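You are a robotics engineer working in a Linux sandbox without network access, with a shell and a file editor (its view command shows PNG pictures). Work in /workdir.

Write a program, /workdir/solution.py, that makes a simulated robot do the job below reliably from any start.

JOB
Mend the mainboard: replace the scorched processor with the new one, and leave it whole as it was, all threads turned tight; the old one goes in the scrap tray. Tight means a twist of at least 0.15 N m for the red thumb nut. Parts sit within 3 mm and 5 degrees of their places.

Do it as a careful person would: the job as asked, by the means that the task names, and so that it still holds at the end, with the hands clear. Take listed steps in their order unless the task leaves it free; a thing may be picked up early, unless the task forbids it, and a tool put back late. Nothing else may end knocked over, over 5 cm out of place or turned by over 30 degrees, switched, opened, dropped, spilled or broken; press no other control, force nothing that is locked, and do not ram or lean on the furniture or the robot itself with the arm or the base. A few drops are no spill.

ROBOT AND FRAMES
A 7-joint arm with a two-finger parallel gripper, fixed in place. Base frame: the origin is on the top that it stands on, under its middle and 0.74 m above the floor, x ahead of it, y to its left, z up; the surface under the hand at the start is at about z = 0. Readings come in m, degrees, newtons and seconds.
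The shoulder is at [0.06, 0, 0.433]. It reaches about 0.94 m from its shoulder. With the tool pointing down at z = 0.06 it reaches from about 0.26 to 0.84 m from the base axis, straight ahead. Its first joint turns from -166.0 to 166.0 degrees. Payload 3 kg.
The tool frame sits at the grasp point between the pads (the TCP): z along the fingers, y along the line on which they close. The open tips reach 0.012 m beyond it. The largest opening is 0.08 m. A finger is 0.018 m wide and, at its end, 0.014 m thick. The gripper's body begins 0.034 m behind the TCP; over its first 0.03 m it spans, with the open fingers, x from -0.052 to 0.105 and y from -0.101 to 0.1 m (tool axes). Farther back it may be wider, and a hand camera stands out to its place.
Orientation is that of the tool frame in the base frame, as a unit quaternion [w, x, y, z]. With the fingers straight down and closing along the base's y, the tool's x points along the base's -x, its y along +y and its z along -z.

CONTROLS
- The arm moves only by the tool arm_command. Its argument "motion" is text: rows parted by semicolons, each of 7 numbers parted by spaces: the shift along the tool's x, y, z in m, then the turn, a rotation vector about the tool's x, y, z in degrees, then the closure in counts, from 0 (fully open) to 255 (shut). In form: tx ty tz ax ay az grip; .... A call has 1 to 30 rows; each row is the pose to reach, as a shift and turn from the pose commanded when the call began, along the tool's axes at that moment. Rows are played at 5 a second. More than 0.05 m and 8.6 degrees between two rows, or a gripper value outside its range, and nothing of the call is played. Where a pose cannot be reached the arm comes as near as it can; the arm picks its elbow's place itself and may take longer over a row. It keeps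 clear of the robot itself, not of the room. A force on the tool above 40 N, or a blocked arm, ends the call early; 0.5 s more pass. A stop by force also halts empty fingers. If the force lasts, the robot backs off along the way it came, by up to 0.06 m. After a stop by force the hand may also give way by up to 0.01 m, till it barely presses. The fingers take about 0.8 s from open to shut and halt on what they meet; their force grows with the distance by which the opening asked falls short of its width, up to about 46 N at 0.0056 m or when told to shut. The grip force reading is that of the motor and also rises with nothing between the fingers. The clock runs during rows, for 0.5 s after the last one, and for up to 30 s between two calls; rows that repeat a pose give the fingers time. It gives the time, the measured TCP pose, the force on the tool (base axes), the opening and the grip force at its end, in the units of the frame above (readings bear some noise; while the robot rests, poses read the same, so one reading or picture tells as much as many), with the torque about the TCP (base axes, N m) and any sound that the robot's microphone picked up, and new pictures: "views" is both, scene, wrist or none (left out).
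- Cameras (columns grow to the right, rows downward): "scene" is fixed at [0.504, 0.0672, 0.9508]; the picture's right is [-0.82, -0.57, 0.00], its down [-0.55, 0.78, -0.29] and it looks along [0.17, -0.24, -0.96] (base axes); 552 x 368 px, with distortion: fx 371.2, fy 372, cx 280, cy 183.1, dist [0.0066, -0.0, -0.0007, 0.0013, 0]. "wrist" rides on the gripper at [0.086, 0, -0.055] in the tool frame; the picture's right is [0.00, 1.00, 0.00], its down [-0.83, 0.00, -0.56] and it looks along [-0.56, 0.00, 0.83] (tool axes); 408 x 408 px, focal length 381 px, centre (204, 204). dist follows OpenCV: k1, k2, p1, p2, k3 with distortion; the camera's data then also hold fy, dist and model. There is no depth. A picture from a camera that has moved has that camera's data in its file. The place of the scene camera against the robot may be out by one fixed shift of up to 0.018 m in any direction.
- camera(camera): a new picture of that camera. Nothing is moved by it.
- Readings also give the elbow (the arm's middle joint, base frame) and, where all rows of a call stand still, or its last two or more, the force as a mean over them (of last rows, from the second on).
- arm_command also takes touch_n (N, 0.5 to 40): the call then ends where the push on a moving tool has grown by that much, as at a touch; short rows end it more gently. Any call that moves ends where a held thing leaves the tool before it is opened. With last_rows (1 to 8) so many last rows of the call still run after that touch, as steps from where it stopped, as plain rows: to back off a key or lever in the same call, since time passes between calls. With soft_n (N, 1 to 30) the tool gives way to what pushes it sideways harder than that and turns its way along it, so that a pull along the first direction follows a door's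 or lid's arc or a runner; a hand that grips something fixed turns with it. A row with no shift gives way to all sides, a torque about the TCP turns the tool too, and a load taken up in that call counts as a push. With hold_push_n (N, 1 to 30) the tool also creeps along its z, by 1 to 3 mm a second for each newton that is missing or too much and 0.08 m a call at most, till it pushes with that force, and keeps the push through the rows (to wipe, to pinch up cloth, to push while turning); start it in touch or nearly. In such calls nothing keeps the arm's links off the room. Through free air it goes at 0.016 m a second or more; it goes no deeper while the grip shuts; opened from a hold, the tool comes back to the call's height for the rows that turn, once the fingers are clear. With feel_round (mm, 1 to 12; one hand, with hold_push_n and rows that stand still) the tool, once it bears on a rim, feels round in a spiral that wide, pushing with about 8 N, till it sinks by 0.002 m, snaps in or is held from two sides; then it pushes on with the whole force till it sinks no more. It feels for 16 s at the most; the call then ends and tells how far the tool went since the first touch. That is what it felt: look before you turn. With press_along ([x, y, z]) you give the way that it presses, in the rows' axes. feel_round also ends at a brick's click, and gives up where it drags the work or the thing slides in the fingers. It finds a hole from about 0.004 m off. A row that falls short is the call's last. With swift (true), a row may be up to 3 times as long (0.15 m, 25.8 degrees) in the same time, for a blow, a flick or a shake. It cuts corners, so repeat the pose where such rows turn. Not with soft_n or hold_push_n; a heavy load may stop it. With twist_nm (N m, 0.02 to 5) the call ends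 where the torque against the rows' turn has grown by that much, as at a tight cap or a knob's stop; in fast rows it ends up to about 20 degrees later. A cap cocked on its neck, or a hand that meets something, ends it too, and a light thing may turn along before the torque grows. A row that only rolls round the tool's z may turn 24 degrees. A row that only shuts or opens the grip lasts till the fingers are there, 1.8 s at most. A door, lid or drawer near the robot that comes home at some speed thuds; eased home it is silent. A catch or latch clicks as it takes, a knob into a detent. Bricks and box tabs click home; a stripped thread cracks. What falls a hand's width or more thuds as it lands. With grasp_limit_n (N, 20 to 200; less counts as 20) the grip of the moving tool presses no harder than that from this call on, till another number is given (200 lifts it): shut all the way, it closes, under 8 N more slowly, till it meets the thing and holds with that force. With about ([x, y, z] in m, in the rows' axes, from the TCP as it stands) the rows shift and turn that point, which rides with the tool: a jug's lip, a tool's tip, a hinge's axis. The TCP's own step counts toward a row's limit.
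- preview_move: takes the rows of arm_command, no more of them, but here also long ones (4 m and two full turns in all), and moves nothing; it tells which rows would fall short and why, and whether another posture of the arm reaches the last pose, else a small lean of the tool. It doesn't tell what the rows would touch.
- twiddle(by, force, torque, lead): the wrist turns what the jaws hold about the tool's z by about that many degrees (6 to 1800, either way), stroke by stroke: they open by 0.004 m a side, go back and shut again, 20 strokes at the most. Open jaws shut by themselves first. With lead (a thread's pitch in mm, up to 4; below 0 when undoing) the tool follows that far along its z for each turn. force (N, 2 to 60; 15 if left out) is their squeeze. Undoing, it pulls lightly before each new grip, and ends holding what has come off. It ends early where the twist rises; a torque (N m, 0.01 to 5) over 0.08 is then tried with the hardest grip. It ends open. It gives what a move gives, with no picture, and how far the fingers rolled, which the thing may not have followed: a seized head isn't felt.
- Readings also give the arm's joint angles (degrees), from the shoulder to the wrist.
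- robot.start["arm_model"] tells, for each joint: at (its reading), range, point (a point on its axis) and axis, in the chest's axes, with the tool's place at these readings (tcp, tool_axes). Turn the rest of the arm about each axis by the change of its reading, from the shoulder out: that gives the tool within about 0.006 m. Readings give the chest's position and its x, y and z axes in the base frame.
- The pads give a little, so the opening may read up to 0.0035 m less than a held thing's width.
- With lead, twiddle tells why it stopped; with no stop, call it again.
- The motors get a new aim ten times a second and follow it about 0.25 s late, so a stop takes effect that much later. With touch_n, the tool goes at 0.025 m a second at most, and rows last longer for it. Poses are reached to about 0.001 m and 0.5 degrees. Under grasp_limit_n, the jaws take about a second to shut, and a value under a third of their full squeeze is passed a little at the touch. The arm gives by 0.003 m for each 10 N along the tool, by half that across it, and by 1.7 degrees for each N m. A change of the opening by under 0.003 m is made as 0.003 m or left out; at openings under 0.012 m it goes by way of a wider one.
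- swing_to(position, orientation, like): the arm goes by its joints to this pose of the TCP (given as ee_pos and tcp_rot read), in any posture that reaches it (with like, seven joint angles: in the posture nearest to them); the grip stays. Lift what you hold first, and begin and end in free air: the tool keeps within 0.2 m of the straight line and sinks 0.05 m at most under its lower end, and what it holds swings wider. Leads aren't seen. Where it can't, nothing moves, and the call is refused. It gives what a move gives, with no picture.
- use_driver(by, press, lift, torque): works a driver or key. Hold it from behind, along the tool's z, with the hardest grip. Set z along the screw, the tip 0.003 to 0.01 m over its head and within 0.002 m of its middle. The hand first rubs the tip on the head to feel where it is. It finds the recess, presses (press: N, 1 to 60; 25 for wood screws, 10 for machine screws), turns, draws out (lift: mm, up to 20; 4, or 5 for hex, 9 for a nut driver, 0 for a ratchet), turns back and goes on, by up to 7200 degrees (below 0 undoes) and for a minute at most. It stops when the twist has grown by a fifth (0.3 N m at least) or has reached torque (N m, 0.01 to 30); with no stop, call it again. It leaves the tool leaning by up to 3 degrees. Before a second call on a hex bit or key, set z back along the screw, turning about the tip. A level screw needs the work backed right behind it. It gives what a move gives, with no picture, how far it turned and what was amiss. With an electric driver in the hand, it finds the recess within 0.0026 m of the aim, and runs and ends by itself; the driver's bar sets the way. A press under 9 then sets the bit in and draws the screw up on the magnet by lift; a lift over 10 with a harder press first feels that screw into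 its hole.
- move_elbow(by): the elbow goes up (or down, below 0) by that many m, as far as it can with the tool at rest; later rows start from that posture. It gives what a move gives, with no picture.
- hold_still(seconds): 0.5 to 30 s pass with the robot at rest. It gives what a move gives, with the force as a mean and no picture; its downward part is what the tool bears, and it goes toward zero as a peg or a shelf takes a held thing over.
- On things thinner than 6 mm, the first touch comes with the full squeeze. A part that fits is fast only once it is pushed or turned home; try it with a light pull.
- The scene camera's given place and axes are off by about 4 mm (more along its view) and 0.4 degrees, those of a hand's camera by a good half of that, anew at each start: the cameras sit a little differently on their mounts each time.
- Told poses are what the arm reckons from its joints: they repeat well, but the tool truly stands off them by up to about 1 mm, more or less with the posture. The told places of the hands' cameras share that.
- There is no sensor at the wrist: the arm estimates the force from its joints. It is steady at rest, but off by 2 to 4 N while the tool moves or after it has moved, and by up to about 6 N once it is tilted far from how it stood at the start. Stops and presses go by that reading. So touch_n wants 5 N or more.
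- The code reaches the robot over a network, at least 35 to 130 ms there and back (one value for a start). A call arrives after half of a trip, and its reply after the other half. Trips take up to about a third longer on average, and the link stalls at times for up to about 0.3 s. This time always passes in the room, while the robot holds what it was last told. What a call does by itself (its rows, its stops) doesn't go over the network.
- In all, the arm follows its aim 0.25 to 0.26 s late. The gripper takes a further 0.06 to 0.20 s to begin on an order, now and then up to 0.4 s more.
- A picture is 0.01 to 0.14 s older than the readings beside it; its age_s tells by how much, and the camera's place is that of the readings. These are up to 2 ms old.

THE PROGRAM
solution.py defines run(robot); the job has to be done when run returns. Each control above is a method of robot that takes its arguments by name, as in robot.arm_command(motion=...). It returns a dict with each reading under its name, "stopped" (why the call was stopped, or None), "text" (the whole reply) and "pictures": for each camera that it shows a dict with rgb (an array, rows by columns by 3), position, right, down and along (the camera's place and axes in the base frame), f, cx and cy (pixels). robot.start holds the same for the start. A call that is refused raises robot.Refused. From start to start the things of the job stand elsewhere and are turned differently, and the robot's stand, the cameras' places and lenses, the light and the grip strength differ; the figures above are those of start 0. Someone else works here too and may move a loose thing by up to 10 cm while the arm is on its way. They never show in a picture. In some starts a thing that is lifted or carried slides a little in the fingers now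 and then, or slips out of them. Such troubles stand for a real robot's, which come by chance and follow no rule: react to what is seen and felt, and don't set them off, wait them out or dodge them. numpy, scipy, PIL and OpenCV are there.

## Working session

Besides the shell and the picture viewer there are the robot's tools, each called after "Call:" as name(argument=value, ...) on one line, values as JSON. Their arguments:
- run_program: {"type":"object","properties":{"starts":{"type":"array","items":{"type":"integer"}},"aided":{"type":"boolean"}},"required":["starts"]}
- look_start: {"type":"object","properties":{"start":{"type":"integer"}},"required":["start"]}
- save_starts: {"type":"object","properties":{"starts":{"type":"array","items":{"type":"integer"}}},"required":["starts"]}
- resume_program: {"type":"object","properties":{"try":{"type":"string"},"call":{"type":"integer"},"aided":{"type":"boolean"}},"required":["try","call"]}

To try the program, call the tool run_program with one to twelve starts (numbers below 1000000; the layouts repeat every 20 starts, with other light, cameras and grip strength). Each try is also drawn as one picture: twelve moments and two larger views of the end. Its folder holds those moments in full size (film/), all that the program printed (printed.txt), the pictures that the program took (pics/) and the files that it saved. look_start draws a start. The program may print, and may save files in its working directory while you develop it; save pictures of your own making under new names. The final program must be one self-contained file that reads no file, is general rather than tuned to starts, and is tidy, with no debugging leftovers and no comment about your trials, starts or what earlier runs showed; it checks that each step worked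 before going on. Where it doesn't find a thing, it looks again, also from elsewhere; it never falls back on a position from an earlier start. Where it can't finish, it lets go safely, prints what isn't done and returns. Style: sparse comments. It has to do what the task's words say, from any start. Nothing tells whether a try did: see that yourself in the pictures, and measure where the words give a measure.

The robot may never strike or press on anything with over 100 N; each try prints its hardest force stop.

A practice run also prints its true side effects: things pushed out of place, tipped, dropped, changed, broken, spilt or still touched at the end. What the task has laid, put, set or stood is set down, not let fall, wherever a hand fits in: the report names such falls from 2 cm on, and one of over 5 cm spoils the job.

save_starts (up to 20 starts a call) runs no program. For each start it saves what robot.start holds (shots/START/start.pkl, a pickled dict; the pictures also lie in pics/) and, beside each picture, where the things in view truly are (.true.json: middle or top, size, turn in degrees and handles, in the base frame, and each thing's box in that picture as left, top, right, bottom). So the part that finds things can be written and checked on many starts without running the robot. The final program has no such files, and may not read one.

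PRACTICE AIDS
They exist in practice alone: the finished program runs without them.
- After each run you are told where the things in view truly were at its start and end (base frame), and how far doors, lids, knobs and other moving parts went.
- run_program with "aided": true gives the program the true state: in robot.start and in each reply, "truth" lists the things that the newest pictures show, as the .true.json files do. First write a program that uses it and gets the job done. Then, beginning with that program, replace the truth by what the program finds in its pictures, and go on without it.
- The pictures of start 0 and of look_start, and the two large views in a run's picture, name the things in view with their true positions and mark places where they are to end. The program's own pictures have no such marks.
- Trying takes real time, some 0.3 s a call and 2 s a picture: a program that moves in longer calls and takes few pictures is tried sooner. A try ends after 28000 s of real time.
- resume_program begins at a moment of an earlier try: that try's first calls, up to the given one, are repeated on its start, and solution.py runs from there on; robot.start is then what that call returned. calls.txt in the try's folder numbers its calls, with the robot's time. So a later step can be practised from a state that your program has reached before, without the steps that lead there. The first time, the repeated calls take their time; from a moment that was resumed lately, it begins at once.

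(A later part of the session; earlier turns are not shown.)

```bash
cd /workdir; sh dev/build.sh final; cmp solution.py dev/final_052.py && echo same; cat dev/build.sh; cat dev/x_377.py dev/x_377a.py; cat src/z_dev.py; ls runs | tail -5; tail -60 runs/054_start377/log.txt | cut -c1-260
```

```text
same
cd /workdir; cat src/[a-e]_*.py > dev/V.py; cat src/[a-y]_*.py > dev/S.py
if [ "$1" = dev ]; then cat dev/S.py src/z_dev.py $2 $3 > solution.py; fi
if [ "$1" = final ]; then cp dev/S.py solution.py; fi
python -c "import ast;ast.parse(open('/workdir/solution.py').read())"

import base64 as _b64
_PIC={'position': [0.3688, -0.175, 0.4226], 'right': [0.4359, 0.9, -0.0084], 'down': [0.746, -0.356, 0.5627], 'along': [0.5034, -0.2515, -0.8266], 'f': 381.2, 'cx': 204.0, 'cy': 204.0, 'age_s': 0.044}
_PIC['rgb']=cv2.imdecode(np.frombuffer(_b64.b64decode('iVBORw0KGgoAAAANSUhEUgAAAZgAAAGYCAIAAADwWWMCAAEAAElEQVR4XkT9V5DlaZrmCbn7OcfPOa7dQ2ZGqkitMyuzqqtFTXV3qdbDFDMG2DLsGheYga2xu8MFZoAxwAUGu7AYtmaL2e4FcMHaws4ywzaz07q6qrpqSmRVikgRWsuMyNAujnTn+f3efxTZXZkR7uf8xfe94nmfV3yz/6//63/Y7/fardmZ2d3xdNKamZudmeEve3v5w97udG9vr9Wam2m1pqPpJH+fTnf3dmdnZ+d2Z/b2ZmbnZnZndmfn5vjBZDqZjNqtDj+em+X7u/n/vd2ZSX7QmpvLNdvz8/lNe2auPd85fvpcq9Xe3NrKD9ut9nQynkx2W+3W3t7c3u7u3uzeZDQZj6e5znQ6yQ1y49lZrjedTGf25vLPXmv+1p2t2w92JtO9bq+bX+djezN7udtCrzfDzfMs/Gh2b2++193dm2m3O3NzrdnZ1mxrb25mtjXf2ZvmTWamu7vtdnt3dzIaj9vtbj4w157LAnTm8/Jzw9GgNdcZjUdZina+3+7kjfZmdjvtdr45me62O912p5XbTLJcM3N5xLxvniRrube7N9dujUejTquT5crz7GZ1p9M8VCvrNDc3M53No+Qyef/W3myn0931NeeyBLNTNoOl5D3ynVaefY/lybvs7k7nWOm5dnsu+5JF4a2me1nrVnsur57v7Y4n+chMVnS6l2dvzc0OR8Mse551tt1mM2d2Wy2+letOs727e22u2JpMxzM8Yxaixaf2Znf5y4xPlEea5rLT7G0WotOe7k3ykLlldiACk+3IzmUvOlmTfD8LMD8X8clKzbHyee+Z6WjCS+zNzHc6+Vpev52VyYLlZ9Pd+V5nrt3d3WXrs6lZzIhH3nomrx/5abV2Z+bytNmi3DbPixRmUSd8I/dvRbwiSNMsZFYr8jqTD+a5s+MzuUS2Zm8aQc0qjflMFiciHbHbG44mudlMvpvP5bF2Z7LFiv1kvjPf7nQiexHy3CoXzTojJhGpLGUesb179/Prw82Hd7744l/8838xnmTBsm55qnHunefZfHAvj7e0OP/ai8/9+q+9/diBA0vLi8sry7nsZDKc3Wu5HtmOiFh2jpVg79jlmcjGbO6R588Fs8VoXK6ef1jzuaydf46soSnjMZKVl88+R4qyTUhNfRiB3B1O5+Zbrn/EvqVC7UWq0a/cKOupeOdGnbnO3twskpZ/WrOTCfs+lx2MDI5zN8QzoperdrvzMR6Ri73Z9g9+8vNuf2VhYaXTmR2PJ7lvdCTf283+5GH2Zue78+PROC+abYmUIqu7ivouAsJOsZHTvFRWHWnf3UXAoqFsY/YlG7LX6fVnOzPTyWg6nrQXlrroydzeNI8VYY3+ZHuyFtNISWSwhWjni7v5+ezcJAKHRuXO+ac0MXZsPBy7btirCEvejs+7llGLPBoWbTYSlC+hFHnk8XD0/LNH33//gyefeur2nbvjvTGqmQvncrOtmNSsXYluXiI7FkGPmcu9s4q7UYGZvWzt3ux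kbWXhzoP7uTG2NWYleoim5B/WqD2bjcgf2XLEfSariei5s+5INowPKjZZxXar34pZaO9GYWJtXdO8aLczj23gZbl1yQxigw1Eil0RDHp+hj1qZR38IVYyi4sERaLyDNGZ8XQcsc+KxOrFZkbr24hTW+vMNiEZLK+WI4/mamNyuC8Pkv/m6lnpCMbs/FwMR94qViMX38vPppFBdIJ37WTvEX09U2QDi5hfTfJEMX0l2do+nVZWCYeRO+IUYoVa8yo54ov54OeR4UgYC8kC4CSyKrNRpfxlmr31MzHsmKvIxFyr02nn+fOX/A7DPolj0zDvzbbyK/4TL4jYYkO7re2dcWuvk3XkW6xidj+/ZJ19+MY9IXxKZm6bRWl18jcuy2uVH8X850HbyM9kzHpGFhCGKf56bnYS4Z7GTGiskQmePDuD58PYZUNn+ExcT0R4b3c8HuvfEba4jJiwiM9oNNgZjh7evZP/3rx26e9++IPxaBJvEb81yU6go5P4qN3JzL59S2+/+fqXv/Tmk0cOrSz1s+O5bDxoZB0N5GXxrawnT5U3R8Sy6xOUYjZLNBNxEFjoxnjzTh4d7z2bBWD/xrFJPGEWUq+fj+8q4GXN2vlDLho9zS1yT5aD94mvyerw5/w+hjuyVNZgNB3GhfNjtlUTEBPHW83EEbib2RqMZaxJ5FfDPvvE44/ffbgdUzcZ5TlR6ggXEs/+YBgikflPzNvOYNBdWOTeMR0IPHqaFymDVXqW11QbkOOIU3YhS3Tt+rUnnngiEppPxky1r169euSxI+3W/GQY1MM3uAY6i+LnrvF9cUJZ6SyxlmouIteaaaMLuR5miydDp4EM7HMnX2r0PWvIY2Al4rkjtWhYtiVec7fV6T7/3HORAv7Orfkg145TwgdHG8At/C/7GLPSYV/zLjE1+QPOYzodjTa7rZmbn3+x/2Bndhrbn/fNa3WwnOAhNnc62wYL5KFwp4NOLyBgPnvCxbIyOO2poCa+qMNfovCIPKqNKUdTeOy8PTqCJuBHQBYoStxDli7YZ3c2fgsljj8vjS3MEUsxEefORGRLXvOIkUuWmiXMk+UltQ1z0cNoCCIdQJqr8/pqA8aR60Uu1WB8dzxG2Q10K7/tCMTGuV++FbHH4uUXYONcEpEK2ojjxYtGe3Ip1DVXzhvmecuM5he8Lk4ny4tRjk0SgyCsgHBeP+ivXg7jApDP1UU7AGFMSPmKyD62Jn+NCEXK82MXnQ3G3UQZVB6wYlkR9MnnBmahf0BBvGF2JJgli4przY3y6WlgI0oU3ZtwzfxQE5w3BsUDKLkTmhZwkv1qBRqPc/FC7hpu/Y0+JMKH7LW6+X0eEhPRxvFogLlP/pz/A3uBwNiN0c5g88H9XnvuxpXzf/NXf7X18EGgaOBgnmKSfciCjQK1puvra1959+2vvPPm/n2r66srQfm11JPdEXg+64gR0KbEHsWNzbRzI9EpmqQ5FknxgyiYVprwIoYJmQD+sz+oaXxnLBGLmG3dnbgm+RCQOyZmmhAnjxUEnVefRgKA4Xn/OG9Mo+YK9+BCRzwwk3F5UZD4g+ghQQeeEazDOv/KxmDxDXbwRhury/fub+GBuBmSHdnHTogBEIb8b3Z2e3unZJ5fRygQYrEB1xXB5aW0KWhiO6aIW3Y6+O8jTxwxCsyO7OYZ22fOnfn5z9979513nn7qqdFwjErMBD8DsHPFCChwLY6z1Yr9yhvFbsZ6RyKyilkdVzaYLw+AICZm5I8oqEBCO1ExKiuc1xcJKxYz2fLHDx0+fvJkt9/d3NnhdTS/0YZOtxMnBrSJ/s124mYAwEjRlNCwDcLHrQb37e4e2Lc+HEYeRgkJ82niT5fKRZ5mjTCNblGh66zubiwSYQpwLJqFBBiT8OyFIONAc/kASmwrEh8cgULPzszHjGJaiYnQTV6J7wIVI/Rt7CKWI3hSBcCyauizGbxCMNN8AL/bhv1rkDW+WMMIbCKeroAYY6Hw5k7AO40KIpEHyBKU0me5R1kZgiItG96NW+cJEj5FZ+NC2CDMpcZHG4LpC+DXvfOchkq5QtQg98MI8+QYyyx4rjtGwbBOE+N98I1rHGlRMWO+ebK8NxYpAFPTxJrkY+y9fq6gMisUEAHKC9DOB/KcPgPv3ZmfRy0jgOU08pdCCyhRUDp/9fNoHhg1SE3bmbWLBcdVaCdUCWMl2Q8eT0yrgZ+NUMWKo0WJo8d5sIrSQnEkNoqCTJAlWQD2jmfG5QCE87PI5t740qVLqwsLly+c+8Hf/s3m5oPRcNRpJ9zpx/yFSUi0uDsdrywvvP36a7/1G1/dt2/l8UP78hPchs49thbcwbKHwkBRiKGINhJJCLuyOyggeC0vk99nVRvwQlSDH8YlJvpDHonOsHh5ubiyyJD+Nug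cwwQyZsPzLexJB/nUeuensYYsVp4pz8D38Up4Nf4MwiVeiGzE5LJEmFVBuNF8IsfOfJd7Ac4A/In5Fxf6qGouHIGShIogYblztSx7iAWj4958D/egDePxpUoaUIP4uf/8aG68O5mNTc6ORPQUCq5FfMsWswjf+sY3tx48/OLWF9miWKssJ4sMX4ARx00HIESHDGRa/f48D50Qt59Hj3rEI21vbw4GO4GR7nVJFDfj1cv8RvpYi/Ij7Be7yDJMH25tJbQ89smnCT/y4CogoRMKH2ym08+G5CdYJwkAsA4uMcsT5iD4LU86iZe7eutOpzufi4DIE2plx8ERsUXZIjYkJiTfzL8iZOxGwAsXw+okKiOSjxcNt5UYJZ4rPlLMDKDLXWTURIwha8KIAU7VapWpQE+0KU6MkBqSzhec4NNcceKZWNVIDcFAFlrKr7aETUa1lAboAGR0DNM0340BmiEU81GKEUOTZyET27PzrCzPpanVFausDaIhWjOQLNSmXkN2CRfjiYiWjdgDr+Zm5xNNRKjgdGRdsJXeLt7SS2CG8vwdXxmwhFXmgvB2vGQuLblZhptvgzOJLLDFMQrhXAKFszXl94M6I8Q6bHw8QSbS0evM70xHSFywRgshzspGLiIVMc1CDdQ7AVvuFuKKpZvdzdvEGeWjsC1R3/woUtfFPgZZlehDUyCRedKoE7YWTUai8Hkauxnwah4OljC+gZUHkhrBRQwTLU3Hw/Pnzmysrdy8cunUnS9++fP3duB5O/MJp3W3owQZe+NI37vvvP7t3/n6oQMbqytLYf0il/HOenn0iXuH+8sGItOGXFiDLCo8JT8jUuHHbLuMFdApssen/FhARV43MaXINVZY4J9QEBCWl2plY+vPyCiWsUF4Rp4A/zDa3no8HEZCs+0GEzwcgsj65xbIG1YcNSJwQWDxf7Ch+Wx0MOs9H/eTRRyNh9nBbj/hdXu+V8EDbqxDZKOQS1aBHIymheEEHAgBsBwAo7x2u0qapmpzc3NjbSP7quMGT0vPNoxQ7EI7nqTX6T795FPNXfwAZg/f2YavMsDNo/S6C0uLy58dP/kv//yvzpy7DJs7M/vqyy/8e//ev90dbG49eBCaPNcXl8rJugH5MmoKTi4Fnx0NE+uzc3H0c9PxQnfx6NNPbm0Pvrh9JzuhQ4GoIZJIRB4n02gNzxVrCFUR8Yd0ZJOQ2L29GNiV5V7I+PnuInCmNW5Bm0QmtfQGZ7WdUFGIkUGMEoGGJmgVD1YMTLYBAANPbdQfo5kwDi5bj4x9z68QpJgjQY2R8Fxob54+6yYow9RgWOXyiWLi+xMUo0vsjw8hmgbz5++wfoTVSFK0T8OCsXMhZR+K7UDxyQ5gD7V9+LdKAkSuInmYLthAFBWrLkL0c+AwsEekMn6og+KOi8B0VVB+oFPuGOuWzYCBxcMh3wh3hR4sCBqBFHIrGVpIlSwiC0NGKF8HaxC0SiSC0bpFeIEsjChlovLv7CfPnKc1b4RD05cAKFxlnq4CH2EDtgrrbtyjx/AjgLNOsAaAQsNkaJ1XT56BABjGBJ+TRRmPs6FBK/mZ3wNqYHCD93lhHkWeXDMiWYyejUbb506dSm7s3p3Pb1w89/3vfS90WN45IUXWPbcMX5aH6XXbb7/59tGnnnzjzVeOHNrf64a9myFxVWFdchS5jVxk/g3mRTKzIcGbkNiGh7KWeMcQSYYFUiV4q+gd7qxCj8BtEBNBdURIr8+WxIDNxBBHBso54kExPOqDBMAsfksvLvkUVJsFFy6QYAAlxGWF+yYJk0jYxAJwgj8S4JeZE3ARdAse2B18yXi60O1DKSS6n+tglQwfCSniNGOfyemVcSjUGGZG7rJ8LPrPbuXuRbjnidfXN+BySMCxgXntuJnclkwRLAKBWhM8ZTkERLtJ1sBhZZlhABN8TRNmJJDKU/7oRz/5r/7ln//yw9PDBsnPnLl0/cqNq/+Tf/ffPrSxcffu3XGMjM/dIAA4IRxdi2DBl9f+A02VqKzOYLB94OD+6x9/2p5P8gtITMwgVw2ngX7A/cl9JEjmwdhh3rw9bY/nQqPO7o1HO2try7dvPwh4HCHVICZEmbRDLgeKJmpq5R3hSiqBApQlSIr9gUYmfaU9k5/UTCTCisWEpNGvQRyQvsn1DZ4jbciBwA6JCKQt1TQ4c0uyFFjKSFzgY5gJRIqbcOVxPhoUaSzOhqEuyd6G8EEyIi5Y7LD1vV4PpFRyIvqDmZYHYVOjZ/PeUVpByAu5oKkEMGbLY1/yF0I2RBDKI6+c/S9/Z3zBWww1QEGkPjwuPiqVm2QbZT8Ay1lv5AToiwJkOyJcMACQjIGxAbYCbmwcMSAME8iT9YdgRjfLVBLZE+diaohJSVLAgPRR0OQo8tiVGQcLamq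yKWi0nrwCH3h7fi3mKszJmiTjkttDY8W0EyrxQugyHnlqEqcMqY9UmJkP7MUZ56LgfdReOBFd7BAanDt9sttpXzp3NmmyH/3dD4lVJpPEkrG5kvowk9nMd99965WXn3/m6SOPHTqY+4ZFyA5EKbAI2VwkPGnPGCMp3DgLjbFxvKhV+y3YIvWqVgb38DrSfTLm2ADAQqxGhZI+qAa9HHZ+0ImJ1mzz8+zBFOo62zHyApq0wPqsQR4n9iGETZilERZNO4UKId7IhdKozEJL47mEhBWUZPcNXUGTPCRsA75wfX11a3tYAQZ0goa4nlGEm4/sDifBra1upwejRCwhNm4kBNSXsKS4TDkYnFh4C0N+2OjiNzYfbLG2vLVZndwjwN3UXKBMazIaicVZkzxkAHzueuX69c+ON1YsaCMLH7v1s/fP/h/+g//of/Y//Sf9pd5kOxm5yWw0FLGhcEGngl8gSpWuitkIejRqCEsHZh8Od55++snLV66tLCzevXOfBAzpdiwgJiAbhmbiT8mwG1salYz5CXsLX7TY7cyur925vzWIwej1eUXCkdhu9I7gn8sCaWEHW12cUvnx2dnheLjQ62NpkaZsYxhuUBUFGaN4FULUBDjwQEEx+ANFKhIWveWNuqiEeLh0NZi7QkXZqDAuSZkBxsuyJK4BpGHl4O/LbvOQiXbRtEAucvB1Ex8wT1IUocUc6BWEhQwl6DFywQaDAJPBzNr6XgBQYxikhnBOswrYbGjE+jU30O4aKiLZ1iKgUFYX6CorLuPpJGql70i+B67Et1oCkc3FckAASayMi4pKHgnbQRJDZoj/D1T0mlYGNJFMtivVLZ12gIsf4gpoD6DBj8LpApQgP6nAwUKBqATmZGyw0ZWsldhnAQymo9S4Q3mt7Glc3ThwHX4MFGEkBUzO0kXk1OAKWoJRIN8m4wsXz/bas1cvnNvc2vzRj34YZU7Ofb7V6nW7ebXxONmq3fn23FvvvvbS88+8/uorB/dvdLs8bMjsEUKo/MckUe9BYj2KB6rAIQphYh0w5RBSsV7sq3Qx4YGEZxiDxCAV6+DwwtkLnGXO5Lag8olVRZnRsASXOGQJAChQUtqJSfPRZLMw/foQ0zuJPiMjofQw2SSqlWHCiKwVBTqsEmFMk13lMQg29QSmuQ0PhdUV8ijXy0uL21tDnzk4I6hyJpwKhi9RC1CM50/h12Awzo1iXgqVox06jxuff/74Y49hlnRPud3de/c2NtZjmhAwgRyvMJ1dXFxq6gzykyaJojcwQoG+1eKSmDT1PXfl0pX79x8QpUOQo6V6aZb9F59e+Pf/T//Rv/+//6fhc7YfGjbpdI20Tb2CPEfJ48o4Y4CKgVLzyUyvrqze7H5x//599MR1dHncDPBTYAJ7nlUfj7bY1PzVvF72GFHNXcajXqe9sNDZvh9APOrsEbEngxdlpDgAnh5nbigitiFqs6xM/jNhKeFDiPw8ThyFa1fFavA4ATSVufeb+XPBGRICVHApK8Cz4qEoNQBEGghS8eJrYjcfxbOymI+qe+D+SDnnQ6hwsTmsLwY9T4MhKFYAxo/tLuOMWeFL3EqXtRc+nmB8Zi4ZidiVfAEtiX/KDcjHCujwopX/EGkabqnSWCKDGk0HdOdumB/VvEgy3r9sa3suOqyhqYJCghEDNNctz5/MA8EFosmz4ayRArSaehT2jAB3OgwDSTmYBUQY2byveVnNCZeynARapUEIxM/w9QSLYJloGoGDMUIZVC9OEpbIFA1HgGF8saQkLNgipIuVQu1xr1mNUYCSMkfMgn3ePX/y5PJC79LZk9ub99/72c9HkTzq8mYX+72sTkwYmLq99/rrL7/80vNf+tLrB/ZtBJXjNDAoKWIw8BEoRQIrIss+UeQ2D51BpgS0xTbmqeGeWPfIoWRoDB7eIkwrTI9EBC9XLsY3ZklJC8i652WsVYTAUr+oZ2Q32X7qqDCHY2swKUnEjcdWx7piQ9DaXVNDVWkHSa5TMBcWGTaLB2iKgcuX4MeEt6EyQBaz4Qhz+XyrVC2G7MbnX6Bkc60nnjj84MGDnZ3BaLTT7XYREYhXahH41mR3e2sz62NAg7XLTQ4cPOh2YmPCX8cBLy0swjWNwxiUq3GjZ3YvXr78zFNPZbvYS0tnrE0q4cMpmkFAIlyv6XSwNVhcWg7OnsaIUpQYYID4kizZmzl96uK/+q//6k/+6DvjQewA6RtrlwLjs9dkKbwUTp+1QerRa/QpizrZHewMnn7qyfffS1nZ05/fusVaS9VTaUF8Yg4S0YKYTxYeXQi6iqAEoc3N9HpZnXiDmfXlxXv3HuZjwUoAhCw0uW6cX/6JIIIvsQrWk2hsDfANzWIORBd5+Pw80pfQjgeV8As6M/Pg+pk4kwA0cE080qI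61MQlUVtkErjCBrc0aJKmWAcVRRoiNAma72NI0fBhvFMqFSurbZatlr/CVQ2PuUdjkKoniICm+MDwECzL3llHIAKO1CX9kC+kMk9GS2xVPgZAZKAJZJCPT2HnXt4AEXZ5lNt8SA2H5SjKsUBMnm00k4KVhqUyf1lBZfx/ljnZG7cAQ2hiVUXM4nD5CvVhCSz/gn6seEcQBa9K0OzrxsgiLxWQIpKh//M8rC4rC3LXyguuKCOocgkepUyWdYh5ruSmKJg1wClkyH1NYhXPkFvFxORK4+FW9vvGlSvnTh0PnPjZz36KhUVp5/pJKOVm0afxMEDgnTdfe/6Fo2++/uqhg/tj+4JG8DtcDLBjPGgJL8UcBBnQOaTzuuIkViYPHGtFWpD9hj8JNuXrovukD/SXoHXKVmTEGgniNSQq9JtQDYm8puM8AeQAd4adwP9EOKlKBZ4RlLmMPCzF5xj7/DUW0PWrxSZpQ7aHPSVTZjzP0xIb4oDAv1pnMniUIwq6LQdCKZI6WOx37z28v7Ka7e18/vnn5YmR2JmZl1966fjxE1hlLgNR2VvoxS5GkFHtRzYqZrGstlHpXrc9T3UphCzIL0UUeea82tGjz+WW2Yv5fq+f+j3WK1mgZH8wL4gkvoG1Q8gSDPa7PVLpyngJiOtCxiCm/u7O5C/+8m//G3/8R+RBtPaUMeYPyQAYIQvf5MfIh8z0UgessBnI5Bd56Nazzz976+btXrc3GA6JA2ZiFNAohVJkFr0N7hgnh00dSELobC+wth3hG5uF21tbWX44SCgXijd6krXGTEi4VNQgsSQwySuCtlx7boAXBjTx8lU6gXsoA0zhYvjE6i4AQBCZUA9Z5k/QwSXjhPNoQRnlwNgoKo+yKgkZ4PKxMXgzXSX2FdOC7FBqDHMXi1l2BcNgbT37rQFyHQFqXoHymVR6EWrEdEr5T+K90U6SWhLnujiKn1OYDhvPghNZQ9rm/0zS63t5f/hE8qkzrRE5XJYpdVBl+4zyfSwhfdWA5F2QXm7Ir2A+WtTBRUcEQGCssAzwKiQhQKSRmjJWwkxTGCACHIYUtE4ffF05RFJc2b6Ud0u7w44SVcEpaGfNkgv4CKDDcEVQK9bE11pcamxKARE5r3L3+jXZQZ48jjeLFx2b7/RiPO7c/uLBvTvnTp8ebm3/8oNfFMuEb4PhynON8gTd9tyrr7/2/PNH337j1cOHDqUxJSKUgthgJ5J4rI9sUKKLOH3eEyxLfitWwVRopMIsKIIUHAS0MEeSKBGqNYtWxBpwu+KTKgaOI6d4qtQQqlQ2JACYGoi8yzT7NTMaxbh3Innk/Qk88LI6Nh0JgTZ/FdCryQAVk1mEfSDX8GUUJcLYguyMPKizSduJNWvZ5CAjIgYkNyoZ/h79pGUiL5Wi73anv9wP5a+/0UZWBjJFKp99doJKN2ExBE4wZ6yEiMqog2JgNS4R/GRpYQGX4ycR4PKxaCXZthREZKkCOto/+slPrl26um//xvMvPf/kkce9J7rKi1L4w81Rhd3pY48f/ujjz+KR7mzCwGEc4ImqDJ0Hfbg9uHLtekrtEzyCCUr7LHUtZwqO0A7zR39IWKxdjAAG1B55/PD9e/cCVrZ3dqLWlH1rRSjqgZ6PIWA58+Vk3gm2rSAx1IJXGo+2g5T3r688uHwd0rLofaXKRMO41+5F6S01xMpQqAR4IrIXeWW/Lbkw40v8ggw/MsI24KCrIiliFV3fo9Qh1QaYSr08DgBGwquaACgPBvsRp1PcLuyVBSIinyq2zkLiVEExXJ8qUGJqazriZfCaCmYSMRWB6rIS75RzQREgWrhhYRYsOKnD4Hc1OLKnm40PoO7MxJGEggtCjIXoR2+bBC7Awc9BqGNQ4TeTntsd4lmwCJbC5V0ssotQEA4Td7MM6LJu1QoLHYhhEgujq80zRmNjyCh5sYbW+tAq3cAypt9E9A604wu8PVSRTkJGzAoYAKflkmRgQhC0WsPRCGArN5r7RVXCfmO/grzCchOCSZyoxxQ07Y0273xx/erlKxcu7uxsfvDB+1Wq2u314ycm4+E0yp1QozP3dlDY00+++soLTxx5bGGxH1M8GAxoV4DMmmSt3RcBdkkeK0vVgnQWIqsTZX1iC8Srlr0YYWZxCqGLN5O1h6iioIQdgFgNah7Npn4I0pvkZOVkwEQVOlPYw8VmRmZ+06eFEms0qECySIVrxnSxlbpq4K99GtAbSB4ppqI66FJK6oMuLfA1W8PHrLfGOGlb5IXhkGJhK+jQ/y4tLwxG2Gs0Dq/UsGlAs4QOGEPcObkQsR4lb0Uo6dTjFRd7mGNtkCkFgo9U/6GXD+7dz+L7ee37YDB8+ujTueTOzhZ0IHU4WhrNtDkEkdze3uLi4gsvPPed39v7Z//izzZ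3vLw4FGyk0Ob5Hm5tbmws7SUzgslC6/1NU/hh/ADlga+gk4gCxxgHllDL9uD+gyefePLYxx+vbWxsbg7UQAMq6Ct8LHnGVpBTO7wPBoOcEBDApcEA5ZrDweb66vKtew/TrEelQMgpUxi037Xn8zgxDvAy0PlUs7Dfxn0IvasICZuf4BEVr6yUWfa4eOQPQoGLFAsbM2UOMV1pbGAyUlhHyxeAwfoNK8j0gDoTLE4gAC/OD/JiZs2x7o0hyUcEIFySWCWWlmaUCsdl6QycMLPVuWiFIuJcCezIK7QZYmaDAnFZUQ6GIzJrM9NgbzYYQ5KAXeUCZMm2lQxo3cBK0RtCAyoejUs1sqV2xK5gLEBJWXh9ky/L1st8YVMR++TJ2vF7NoYaVBPo4294dv1i6PtEy7kXRR55jLxeRNcnynUQKRkKsXBRFmBi5Ax/gcGnsQTFb7oMJL2AfvoeArOsn6KJPpC5gUsZnLtw+t7Nm1cvX/r0w2Mg63ygn+iYd0l1/nCwE0l6561XXnn5xVdefC4Ctry8ACKOdZsZGO6R7U1WzEVT9+TayidKjrELFR/DoLkdZmvs92Dpy7z5ndqyaFbAornJxvJZuFoITbOOl8l9eInyKLlU0JnpKKAusoOFkXPz9gIktHImwU0QiRFYIQtgMgwgapTGMqhDuLnSTrC9XS5uCiIHntDMGHMC/uEIfHuAeru1srS8c/shIpuYqaFktWbiriwsNtoeMzwlAYGNgtWbpfUvoVDBfWriFUQlRnBlbTW6Vo4oL9X+g9/7VuoeguH8mBRgQ1jQIahMU0qUJwuxntzirS/uHNq/vnn5C0W2HKPmN3FYniuVpTQGBx8b2PNTrJB8LUtdNpmQR1iaTiLjOMhbaN2ZJLA7zzzzdCDl1tYAgtxqBjA0ZorkDrqeD6dJDWoRKl2vAIE9kd+L3qZjfLHb2hyM2lDVEfp0qtvkmKIpyVHk3QrDPHjAHV5K+pHGBbnWXDIwkFoE6M/dhFpUXWE8EAGeqmIc60VtcxHBigei7sH/sY8pRsm6yI65QJghcVaJk3/3PwKJ2hLlQcaGfwjgWC1CzmJ0kDn+DGsiYSR4a65OPl7iI/Yei1v3KGshJkaIeTDLUCM1KVVha8jeyA/aq1ENpXlqQz953/K96FRToyLtXAEjFoOX+v93ebBZ1sm7ZQaUjd2l6lult2ACu0r2LLekbKrwOeob6ERUlAwsLrpqCnIZAsrsYQEQkRSSBsLiSblZiJFOWuhoe5bBbOo50cdKEFONMZeibqI37Nd4OBieP3Nq5/6Dy5cvnDh5PJgr1S+mmlOEuJuChPFoEJX+9S+/+czTT7z51suPHzhA2g3WKciUNrNGJhFzA3wKmc2XptCt6ubofChQ21h69gLOHf0h1FBR8ucMTxAWKWWCTRY+i5CaL4N3Yj0XlLgS3s01lEfSSGfbY4Ooh8W3Af/Rwnh9rYddi3ZTSGbCo6LtuQVJO67BY6BfMDfGES60Nhf7i60JU6STFEg2sQItNghZBRo8IL+ahu+/fOOLxOQgEgVcmQECZl0zLWJ1dUn/XXGJdhCvUsiNyljpMPfeugqAiDlLV8OCu/zWLpZ2rkj+mKenBhoVktEmSIqdU3nhvLFW0wP79z31xBNvvvbS/bT430+RSPPI9baBDIvpzxAgN9SirrD8Ebpmr1xjR9hg3Gl4AnPHEs+JXMbD/Qf2fXTsk25vkRpf2noVCCgPTGzAVAXbfIk8jJ0j4ZXyS/yPjRF709Wl3tbW/aTIkS+3JN+yZi4QByukqENQssKokHkhy1ZdOgNLOmMpiaAInoIhMk00jQi+qoq/ODz56ireZBeqyzL7Y02WrlIGIdIPVu/EslpuSXFtQg6L2YyTRXyyuU0oxwq7rTUMgHVgdAVBB9DWJiHRcGwBV1BhAzQt88KYGGlQFGhRnnAgpool9RkDnhN7pqYk609HLl4juXJzgnkfJD1mvl7MeA/sRZK+waH0cpkRIoEBC4F00QllOIxkIvXQYzbVFNCEIxB/GgorjmII4ko+A1TFrer0sOxhHvSYLhOrXW6UtSYzYEGMlbcxZShg3pMmNu4tIrLhMtfIx+JiGCOwt/fwwd3zZ89tbz68ePb02VOn8/qpBKP2qI/Ji4UbjwcR6V//ylvPPfPkiy+88MRThyndR+YIvrAL7CwL5PQIAo08juXHVskIxGI3Yli0KfRF8rVwiDw//eIyVFYaC7Ew5hoU1lLQCpjEpJDjIx9QpkVobnmqWSXMUIIDyYDqq6dtC9TMHyL0sX4lo3ER6QmzkxZIRlZK42ZEr/Vnh5EmmnwSMGEZWXeMGE9qoQ0JQum18o1yxo0h5CYSgkCMtbWVTJNJR16UvBMbJA+Y97p7/97S4uLqygp1Tqb1YI+12+Y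PASzRhMyTSXsAksMrYYiDNXa2B/3Ffvwk6iy7YQccqQlC9VwmlKf2iE3nOTRmuDti1WpemWzvbL351it37t9ZWF788NhnZy9cGWAD+WffSvvXf+3Lhw8cePDgDp7QiggkuBhZqE7yj7lmnB5vW14VlxW5K5MLiNOa7T7z9NMnTpzsdHusfcJ11HuqAhe1rHNhishstzUfNiRrF/9ioRwmI3NWEkaurS2F9SfBQfmOFwkp2Oo4SCMpf3JMPhiwNv+mCQ7ZqboJakjruWyxbHhyisGysXHapC/4dVInmlY4TkePsLq5YOIRyluVKvJJYFAzsDNwDTBicrmMLaKICZtaJVTIhfArASrlGDTjiDkBpwQRhKs10kDzg21yLam60B494lf1ma5pocF0/6UOLq6cqQW44coTUktY5coEDHTRElywE3EzAc7maqqRBvuXV7NUJQF51royGOTjk+KIWVSEiCIBkpQaQuxgQHwEGu15e5kyPis+5dek1aFim9IyNJAMXcUpKHwWGQHQgWEsMXPcq+jKCsMbBFmwAutQbYooG1g1zQzzPQik8fDkyRNbmw9On8h/TyQVQulTJCOPkQ6b4SA7051vfemtV1564dkvvfXGgf0buYgkXjx6Al2iCzBsyPvYBcJAaB3qbEiAgAfFZ4TB8Hh581Q/EQIUnSiMqC43jXP5Rf0gOwKog9rLtaBTdQY0VyCLFACLbXAYNAbFmWoCWAHG8LjCuSA19FqVPCs8g//EpvEOVZBgPpSVlDbI85jZA8xRBJ+Ngb1h7WxZozWNy4G04E6q8saQj0UwOimr0TTkkpxtdZZ63VRZk9iB6Tb9NNd+6ZVXPr9+1XE79n/EjQoeUBDCONOmezOPHTp89fq1vCjduyTMsWWZ/2NMWqVO< truncated 372958 characters >LZvfnpYV1tkylWx6pHsMtcjD9MgCnc9vZxRlzX5QCOw3P9hoDe1NyxtbkpV1f1+197qqR862zp+MkTHWtX+7RZHKlxfMXSmz8/+OJf/8ODv/b4c3/85//103eHJxQONaglf119Y+OSFo2enJwqqpJcD9nY2NjS3HK+/7wRcCJbn71t9x2trWoBJImc5nSNrO9Y8pl9u9JJZjiGfDE8KcfeHbiwOq7r1gFAZco0XarN48a5RExUp+qWOTOwY273LI0YugIWHu2uoJUnyFkKETpHe2T+nNNCLEDXKMmAorsFPpVP08ppvi/Df3WNaLem4UIeExuSIAR5C5rwqVewPhabYtm4Dhp/WypryFVRHTagO31uicpwhAo5ioLzxLcapldVkz119oLKPcibiQ72VYAyJ7Ikt0VNOsYA5ELmwpIg7SmFn/5iRqjgATGFhkkBe6x8ZEidEZQnm4L0rldWXs+ncaxs1WE9fYdN80SKH8uCy5eN58JKEiGfyR7R8odea2bIbXbJEBIbRf2DY3Scp8GE4W0VUj2ka8KjIRKGVSVVaA07HoDhPvhsMFaqujifOHz05P/+7C3dF/6yXP4/Jq0u/YZX3HYAAAAASUVORK5CYII='),np.uint8),1)[...,::-1].copy()
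def _restore(self):
    self.arm.mount=np.array([-0.1500094262570205, 1.6090447357901922, -1.488465619977257, -0.14644549157000514, 0.19202755497038348, -0.04381636094032042])
    self.cooler.mounted=self.old.mounted=True
    self.set_board(flat((628.837095912512, -303.18747529119366, -0.1210646104037524),-0.19414798033298206)); self.home=self.board.pose
    A,B=self.nuts
    A.pose=flat((618,-427,0),0); B.pose=Pose([535.5341758804775, -470.5233891866579, 7.853895635557979],np.array([[0.17426750272860553, -0.3156125837600776, 0.932748376822508], [0.029291174917673718, 0.9484850840070191, 0.31546485143061503], [-0.9842625993934127, -0.027653975997779523, 0.17453479036237024]]))
    self.ground=Ground(View(_PIC,self.arm.mount,self.arm.camera,36),self.board.pose)
    self.choose_spot(self.cooler); self.spots[B]=self.choose_spot(B); B.astray=True
def _setup(spy):
    print(spy.start['joint angles'],spy.start.get('arm_model'))
    spy.start=dict(spy.start,pictures=spy.r.camera(camera='wrist')['pictures']); spy.n+=1
    spy.hook=lambda s,r:_log('      q',r['joint angles'],'elbow',r['elbow'],r['stopped'])
def _exp(self):
    self.get_hold_of(self.nuts[1]); self.park()
Job.steps = lambda self: [('restore', lambda: _restore(self)),('exp', lambda: _exp(self))]


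# ================================================================ DEV ONLY
import sys as _sys, pickle as _pickle, traceback as _tb, json as _json
np.set_printoptions(suppress=True, precision=2, linewidth=200)
_NAMES = ('processor', 'finned cooler', 'red thumb nut', 'scorched processor', 'mainboard', 'scrap tray', 'chip stand')
_LOG = open('log.txt', 'w')
_print = print
def print(*a): _print(*a); _print('##', *a, file=_LOG, flush=True)
def _log(*a): _print(*a, file=_LOG, flush=True)
def _where():
    return '>'.join(f.name for f in _tb.extract_stack() if f.filename == _where.__code__.co_filename and not f.name.startswith(('_', '<', 'run', 'attempt', 'play', 'follow', 'go')))
class _Spy:
    def __init__(s, r):
        s.r = r; s.start = r.start; s.Refused = r.Refused; s.n = 0; s.seen = {}; s.views = {}; s.last = r.start; s.hook = None
    def __getattr__(s, name):
        def _call(**k):
            r = getattr(s.r, name)(**k); s.n += 1
            if name == 'camera':
                _log(s.n, 'PIC', k['camera'], _where())
                s.views[s.n] = dict(cam=(_J[0].arm.camera.p.tolist(), _J[0].arm.camera.R.tolist()), p=s.last['ee_pos'], q=s.last['tcp_rot'], w=s.last['width'], where=_where(), truth=r.get('truth'), mount=list(_J[0].arm.mount))
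                for t in r.get('truth') or []:
                    if t['name'] in _NAMES and 'centre' in t:
                        key = (t['name'], tuple(t['centre']), t['tilt'], tuple(t['foot_top_z']), round(t['yaw']) % 360)
                        if key not in s.seen:
                            s.seen[key] = 1; _log('      T', t['name'], np.round(np.array(t['centre']) * 1e3), t['yaw'], t['tilt'], t['foot_top_z'])
                return r
            s.last = r
            q = r['tcp_rot']; P = Pose(np.array(r['ee_pos']) * 1e3, Rotation.from_quat([q[1], q[2], q[3], q[0]]).as_matrix())
            extra = ' | '.join(l[:150] for l in r['text'].split('\n') if not l.startswith(('chest', 'elbow', 'truth', 'time', 'ee_pos', 'tcp_rot', 'force:', 'torque', 'width', 'gripper_f', 'joint', 'mean force')))
            o = {a: b for a, b in k.items() if a != 'motion'}
            _log(s.n, f"t{r['time']:.0f}", _where(), o or '', np.round(P.p, 1), f"y{P.yaw:.1f} tl{180 - P.tilt:.1f} F{r['force']} Tz{r['torque'][2]} w{r['width'] * 1e3:.1f}/{r['gripper_force']} q3,7 {r['joint angles'][2]:.0f},{r['joint angles'][6]:.0f}", extra.replace('the force on the tool changed by as much as was asked; the commanded pose', 'TOUCH')[:260])
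            if s.hook: s.hook(s, r)
            return s.last
        return _call
_track = track
def track(views, model, guess, freedom, boxes=(), reach=12, frame=None):
    m = _track(views, model, guess, freedom, boxes, reach, frame)
    name = {id(v): k for k, v in globals().items() if k in ('BOARD', 'NUT', 'CHIP', 'COOLER', 'TRAY')}[id(model)]
    caller = _sys._getframe(1).f_code.co_name
    names = [x.name for x in _tb.extract_stack()][:-1]
    caller = [n for n in names if not n.startswith('<') and n not in ('best', 'fit', 'hunt')][-1]
    f = frame or guess
    text = ' '.join(map(str, ('      fit', caller, name, f'{m.score:.2f}/{m.fits[-1].expected}', np.round(m.pose.p, 2), f'y{m.pose.yaw:.2f} tl{m.pose.tilt:.1f}', 'd', f.step_to(m.pose @ guess.inv() @ f))))
    if caller == 'watch_load': text += f' grip {(f.inv() @ m.pose).p}'
    m.fits[0].text = text
    if not {'best', 'hunt', 'watch_load'} & set(names) and (m.score > 0.45 or caller != 'search'): _log(text)
    return m
_best = best
def best(ms):
    ms = list(ms); m = _best(ms)
    if m.score > 0.45 or 'fit search' not in m.fits[0].text: _log(m.fits[0].text, f'*{[x is m for x in ms].index(True)}/{len(ms)} first {ms[0].score:.2f}')
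    return m
_wring = Arm.wring
def _wring2(self, *a):
    t = _wring(self, *a); T = self.robot.r.camera(camera='wrist').get('truth') if self.robot.start.get('truth') else None; self.robot.n += T is not None
    if T is not None: self.robot.views[self.robot.n] = dict(where='skip')
    _log(f'   >> twist {t:.2f}', [(x['yaw'], x['foot_top_z'][0]) for x in T or [] if x['name'] == 'red thumb nut' and apart(np.array(x['centre']) * 1e3, self.aim.p) < 10]); return t
Arm.wring = _wring2
_gauge = Job.gauge
def _gauge2(self, nut):
    g = _gauge(self, nut); _log(f'   >> gauge {nut.name[0]} {g:.0f} count {self.to_turn.get(nut, 0):.0f}'); return g
Job.gauge = _gauge2
_J = []
_init = Job.__init__
def _init2(self, arm):
    _init(self, arm); _J.append(self)
Job.__init__ = _init2
_attempt = Job.attempt
_STATES = {}
def _attempt2(self, step, **k):
    robot = self.arm.robot; self.arm.robot = None; reading = self.arm.reading; self.arm.reading = None
    def _flat(o):
        if isinstance(o, Pose): return ('P', o.p.tolist(), o.R.tolist())
        return o
    _STATES[robot.n] = dict(mount=list(self.arm.mount), closure=self.arm.closure, parts={p.name: (_flat(p.pose), bool(p.mounted)) for p in self.parts + [self.board, self.tray]})
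    self.arm.robot = robot; self.arm.reading = reading
    _log('==== STEP', len(_STATES) - 1, 'at call', robot.n)
    return _attempt(self, step, **k)
Job.attempt = _attempt2
_run = run
def run(robot):
    spy = _Spy(robot)
    try:
        if '_setup' in globals(): _setup(spy)
        _run(spy)
    except Exception:
        _log(_tb.format_exc()); _print(_tb.format_exc())
    finally:
        _print('\n' * 3000)
        _json.dump(spy.views, open('views.json', 'w')); _json.dump(_STATES, open('states.json', 'w'))
053_start380
053_start381
053_start382
053_start383
054_start377
## Mishap: a pose was out of reach
13 t585 get_hold_of>stand_up>over_board>travel {'touch_n': 12} [ 589.  -384.7   72.6] y159.3 tl23.2 F[-2.1, 3.1, -0.3] Tz-0.1 w38.7/27.3 q3,7 -4,-41 
      q [-39.0, 64.0, -3.9, 70.4, -153.7, -25.9, -41.1] elbow [0.305, -0.2058, 0.498] None
14 t586 get_hold_of>stand_up>over_board>travel  [ 590.2 -378.4   73.3] y176.0 tl22.1 F[-0.3, 2.8, 0.8] Tz-0.15 w38.7/27.0 q3,7 6,-52 out of reach, approached as far as the arm can: row 3 (row 3: joint 5, 6 at its end (1 is at the shoulder); short by 0.002 m an
      q [-45.2, 68.3, 5.6, 62.8, -163.5, -33.0, -52.5] elbow [0.2938, -0.2241, 0.474] None
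## Mishap: a pose was out of reach
15 t588 get_hold_of>stand_up>over_board>travel  [ 597.3 -361.1   81.5] y157.2 tl18.1 F[-0.7, 1.7, -1.5] Tz-0.1 w38.7/26.7 q3,7 -9,-28 out of reach, approached as far as the arm can: row 6 (row 6: joint 5, 6 at its end (1 is at the shoulder); short by 0.007 m a
      q [-32.0, 65.5, -8.8, 65.7, -158.6, -32.9, -28.0] elbow [0.326, -0.1811, 0.49] None
## Mishap: a pose was out of reach
16 t589 get_hold_of>stand_up>over_board>travel  [ 598.5 -357.7   82.8] y154.2 tl17.6 F[-0.4, 2.4, 0.0] Tz-0.09 w38.7/27.3 q3,7 -8,-21 out of reach, approached as far as the arm can: row 3 (row 3: joint 5, 6 at its end (1 is at the shoulder); short by 0.004 m a
      q [-31.6, 65.3, -7.6, 65.5, -162.8, -33.0, -21.1] elbow [0.3279, -0.178, 0.4909] None
## Mishap: a pose was out of reach
17 t590 get_hold_of>stand_up>over_board>travel  [ 597.5 -356.2   84.3] y153.4 tl17.6 F[-0.5, 2.2, -0.1] Tz-0.12 w38.7/27.5 q3,7 -8,-20 out of reach, approached as far as the arm can: row 3 (row 3: joint 5, 6 at its end (1 is at the shoulder); short by 0.005 m 
      q [-31.0, 64.7, -8.2, 66.4, -162.5, -32.7, -20.1] elbow [0.3289, -0.175, 0.4939] None
## Mishap: a pose was out of reach
18 t591 get_hold_of>stand_up>over_board>travel  [ 598.  -355.3   85.9] y152.1 tl17.6 F[-0.5, 3.4, -0.1] Tz-0.13 w38.7/27.0 q3,7 -9,-19 out of reach, approached as far as the arm can: row 3 (row 3: joint 5, 6 at its end (1 is at the shoulder); short by 0.005 m 
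      q [-30.3, 64.5, -8.9, 66.6, -162.2, -32.7, -18.7] elbow [0.33, -0.173, 0.495] None
## Mishap: a pose was out of reach
19 t593 get_hold_of>stand_up>over_board>travel  [ 597.1 -355.2   87. ] y151.1 tl17.5 F[-0.9, 2.1, -1.2] Tz-0.07 w38.7/27.4 q3,7 -9,-18 out of reach, approached as far as the arm can: row 3 (row 3: joint 5, 6 at its end (1 is at the shoulder); short by 0.006 m 
      q [-30.0, 64.2, -9.4, 67.2, -161.9, -32.6, -17.8] elbow [0.3301, -0.171, 0.497] None
## Mishap: a pose was out of reach
20 t594 get_hold_of>stand_up>over_board>travel  [ 597.8 -354.3   87.7] y150.7 tl17.5 F[1.1, 2.8, -0.1] Tz-0.21 w38.7/27.1 q3,7 -10,-17 out of reach, approached as far as the arm can: row 3 (row 3: joint 5, 6 at its end (1 is at the shoulder); short by 0.006 m 
      q [-29.6, 64.1, -9.7, 67.3, -161.8, -32.6, -17.2] elbow [0.331, -0.17, 0.4979] None
## Mishap: a pose was out of reach
21 t595 get_hold_of>stand_up>over_board>travel  [ 597.  -352.8   89. ] y149.7 tl17.5 F[0.3, 1.6, -0.9] Tz-0.06 w38.7/26.9 q3,7 -10,-16 out of reach, approached as far as the arm can: row 3 (row 3: joint 5, 6 at its end (1 is at the shoulder); short by 0.006 m 
      q [-29.0, 63.6, -10.3, 68.0, -161.5, -32.3, -16.1] elbow [0.3323, -0.168, 0.5011] None
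## Mishap: a pose was out of reach
22 t596 get_hold_of>stand_up>over_board>travel  [ 597.4 -352.3   90.4] y148.8 tl17.2 F[-0.7, 2.8, -1.4] Tz-0.24 w38.7/27.4 q3,7 -11,-15 out of reach, approached as far as the arm can: row 3 (row 3: joint 5, 6 at its end (1 is at the shoulder); short by 0.005 m
      q [-28.4, 63.8, -11.0, 67.6, -161.2, -33.0, -15.0] elbow [0.3331, -0.166, 0.5001] None
## Mishap: a pose was out of reach
23 t598 get_hold_of>stand_up>over_board>travel  [ 597.5 -351.7   91.3] y148.2 tl17.2 F[-2.5, 2.6, 0.0] Tz-0.19 w38.7/27.6 q3,7 -11,-14 out of reach, approached as far as the arm can: row 3 (row 3: joint 5, 6 at its end (1 is at the shoulder); short by 0.005 m 
      q [-28.1, 63.6, -11.4, 67.8, -161.1, -33.0, -14.4] elbow [0.334, -0.165, 0.5011] None
## Mishap: a pose was out of reach
24 t599 get_hold_of>stand_up>over_board>travel  [ 596.6 -351.3   92.2] y147.3 tl17.3 F[-1.5, 3.9, -0.8] Tz-0.08 w38.7/26.5 q3,7 -12,-13 out of reach, approached as far as the arm can: row 3 (row 3: joint 5, 6 at its end (1 is at the shoulder); short by 0.005 m
      q [-27.6, 63.3, -11.9, 68.4, -160.8, -32.8, -13.4] elbow [0.3341, -0.1631, 0.503] None
## Mishap: a pose was out of reach
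## Stopped: it went wrong too often. Not done: exp
==== STEP 1 at call 24
25 t600 withdraw>park>set_down>travel  [ 597.  -351.6   92.8] y145.2 tl17.2 F[-0.7, 2.5, -1.1] Tz-0.08 w38.7/27.1 q3,7 -13,-11 out of reach, approached as far as the arm can: row 3 (row 3: joint 5, 6 at its end (1 is at the shoulder); short by 0.003 m and 5.0 
      q [-26.7, 63.5, -13.2, 68.2, -160.2, -33.0, -11.1] elbow [0.3359, -0.1602, 0.502] None
## Mishap: a pose was out of reach
26 t602 withdraw>park>set_down>travel  [ 597.6 -349.    93.1] y143.7 tl17.1 F[-0.4, 2.3, 0.4] Tz-0.07 w38.7/26.9 q3,7 -14,-10 out of reach, approached as far as the arm can: row 3 (row 3: joint 5, 6 at its end (1 is at the shoulder); short by 0.013 m and 5.0 d
      q [-25.8, 63.4, -14.0, 68.6, -159.7, -33.0, -9.5] elbow [0.3379, -0.156, 0.503] None
## Mishap: a pose was out of reach
==== STEP 2 at call 26
27 t605 withdraw>let_go>feel {'touch_n': 7} [ 598.2 -349.    67.5] y143.7 tl17.2 F[0.5, 0.9, 0.8] Tz-0.08 w38.7/27.2 q3,7 -18,-15 stopped in row 9: TOUCH now lies on the row's line, as far along as the tool got
      q [-24.0, 67.2, -18.3, 66.8, -151.7, -32.5, -14.6] elbow [0.3431, -0.1549, 0.4831] stopped in row 9: the force on the tool changed by as much as was asked; the commanded pose now lies on the row's line, as far along as the tool got
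28 t606 withdraw>let_go>feel {'touch_n': 5} [ 597.7 -349.2   67.3] y143.7 tl17.1 F[0.9, 1.7, 0.3] Tz-0.13 w38.7/26.9 q3,7 -18,-15 stopped in row 5: TOUCH now lies on the row's line, as far along as the tool got
      q [-24.1, 67.1, -18.3, 67.0, -151.6, -32.5, -14.8] elbow [0.3432, -0.155, 0.4839] stopped in row 5: the force on the tool changed by as much as was asked; the commanded pose now lies on the row's line, as far along as the tool got
29 t607 withdraw>let_go>release>jaws  [ 597.6 -349.3   67.4] y143.7 tl17.1 F[0.8, 1.6, -0.2] Tz-0.13 w46.8/0.0 q3,7 -18,-15 
      q [-24.1, 67.1, -18.3, 67.0, -151.6, -32.5, -14.8] elbow [0.3432, -0.155, 0.4839] None
30 t609 withdraw>let_go>release>rise  [ 597.1 -348.5  103.6] y143.7 tl17.5 F[-1.0, 2.8, -1.6] Tz-0.22 w46.8/0.0 q3,7 -11,-7 
      q [-27.0, 61.5, -11.4, 69.8, -163.7, -32.7, -7.2] elbow [0.334, -0.158, 0.513] None
==== STEP 3 at call 30
31 t610 withdraw>clear_hand>rise  [ 596.5 -347.9  120. ] y143.8 tl17.8 F[-0.1, 0.6, -2.3] Tz-0.17 w46.8/0.0 q3,7 -12,-8 out of reach, approached as far as the arm can: row 2 (row 2: joint 5, 6 at its end (1 is at the shoulder); short by 0.019 m and 1.0 degrees
      q [-26.7, 59.0, -11.8, 72.0, -163.5, -32.7, -7.6] elbow [0.332, -0.1549, 0.5268] None
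## Mishap: a pose was out of reach
32 t611 withdraw>clear_hand>rise  [ 594.6 -346.2  147.5] y143.8 tl18.3 F[0.4, 1.9, 0.8] Tz-0.03 w46.8/0.0 q3,7 -12,-8 out of reach, approached as far as the arm can: row 2 (row 2: joint 5, 6 at its end (1 is at the shoulder); short by 0.01 m and 1.0 degrees)
      q [-26.0, 54.9, -12.4, 75.2, -163.3, -33.1, -8.0] elbow [0.326, -0.15, 0.5491] None
## Mishap: a pose was out of reach
```

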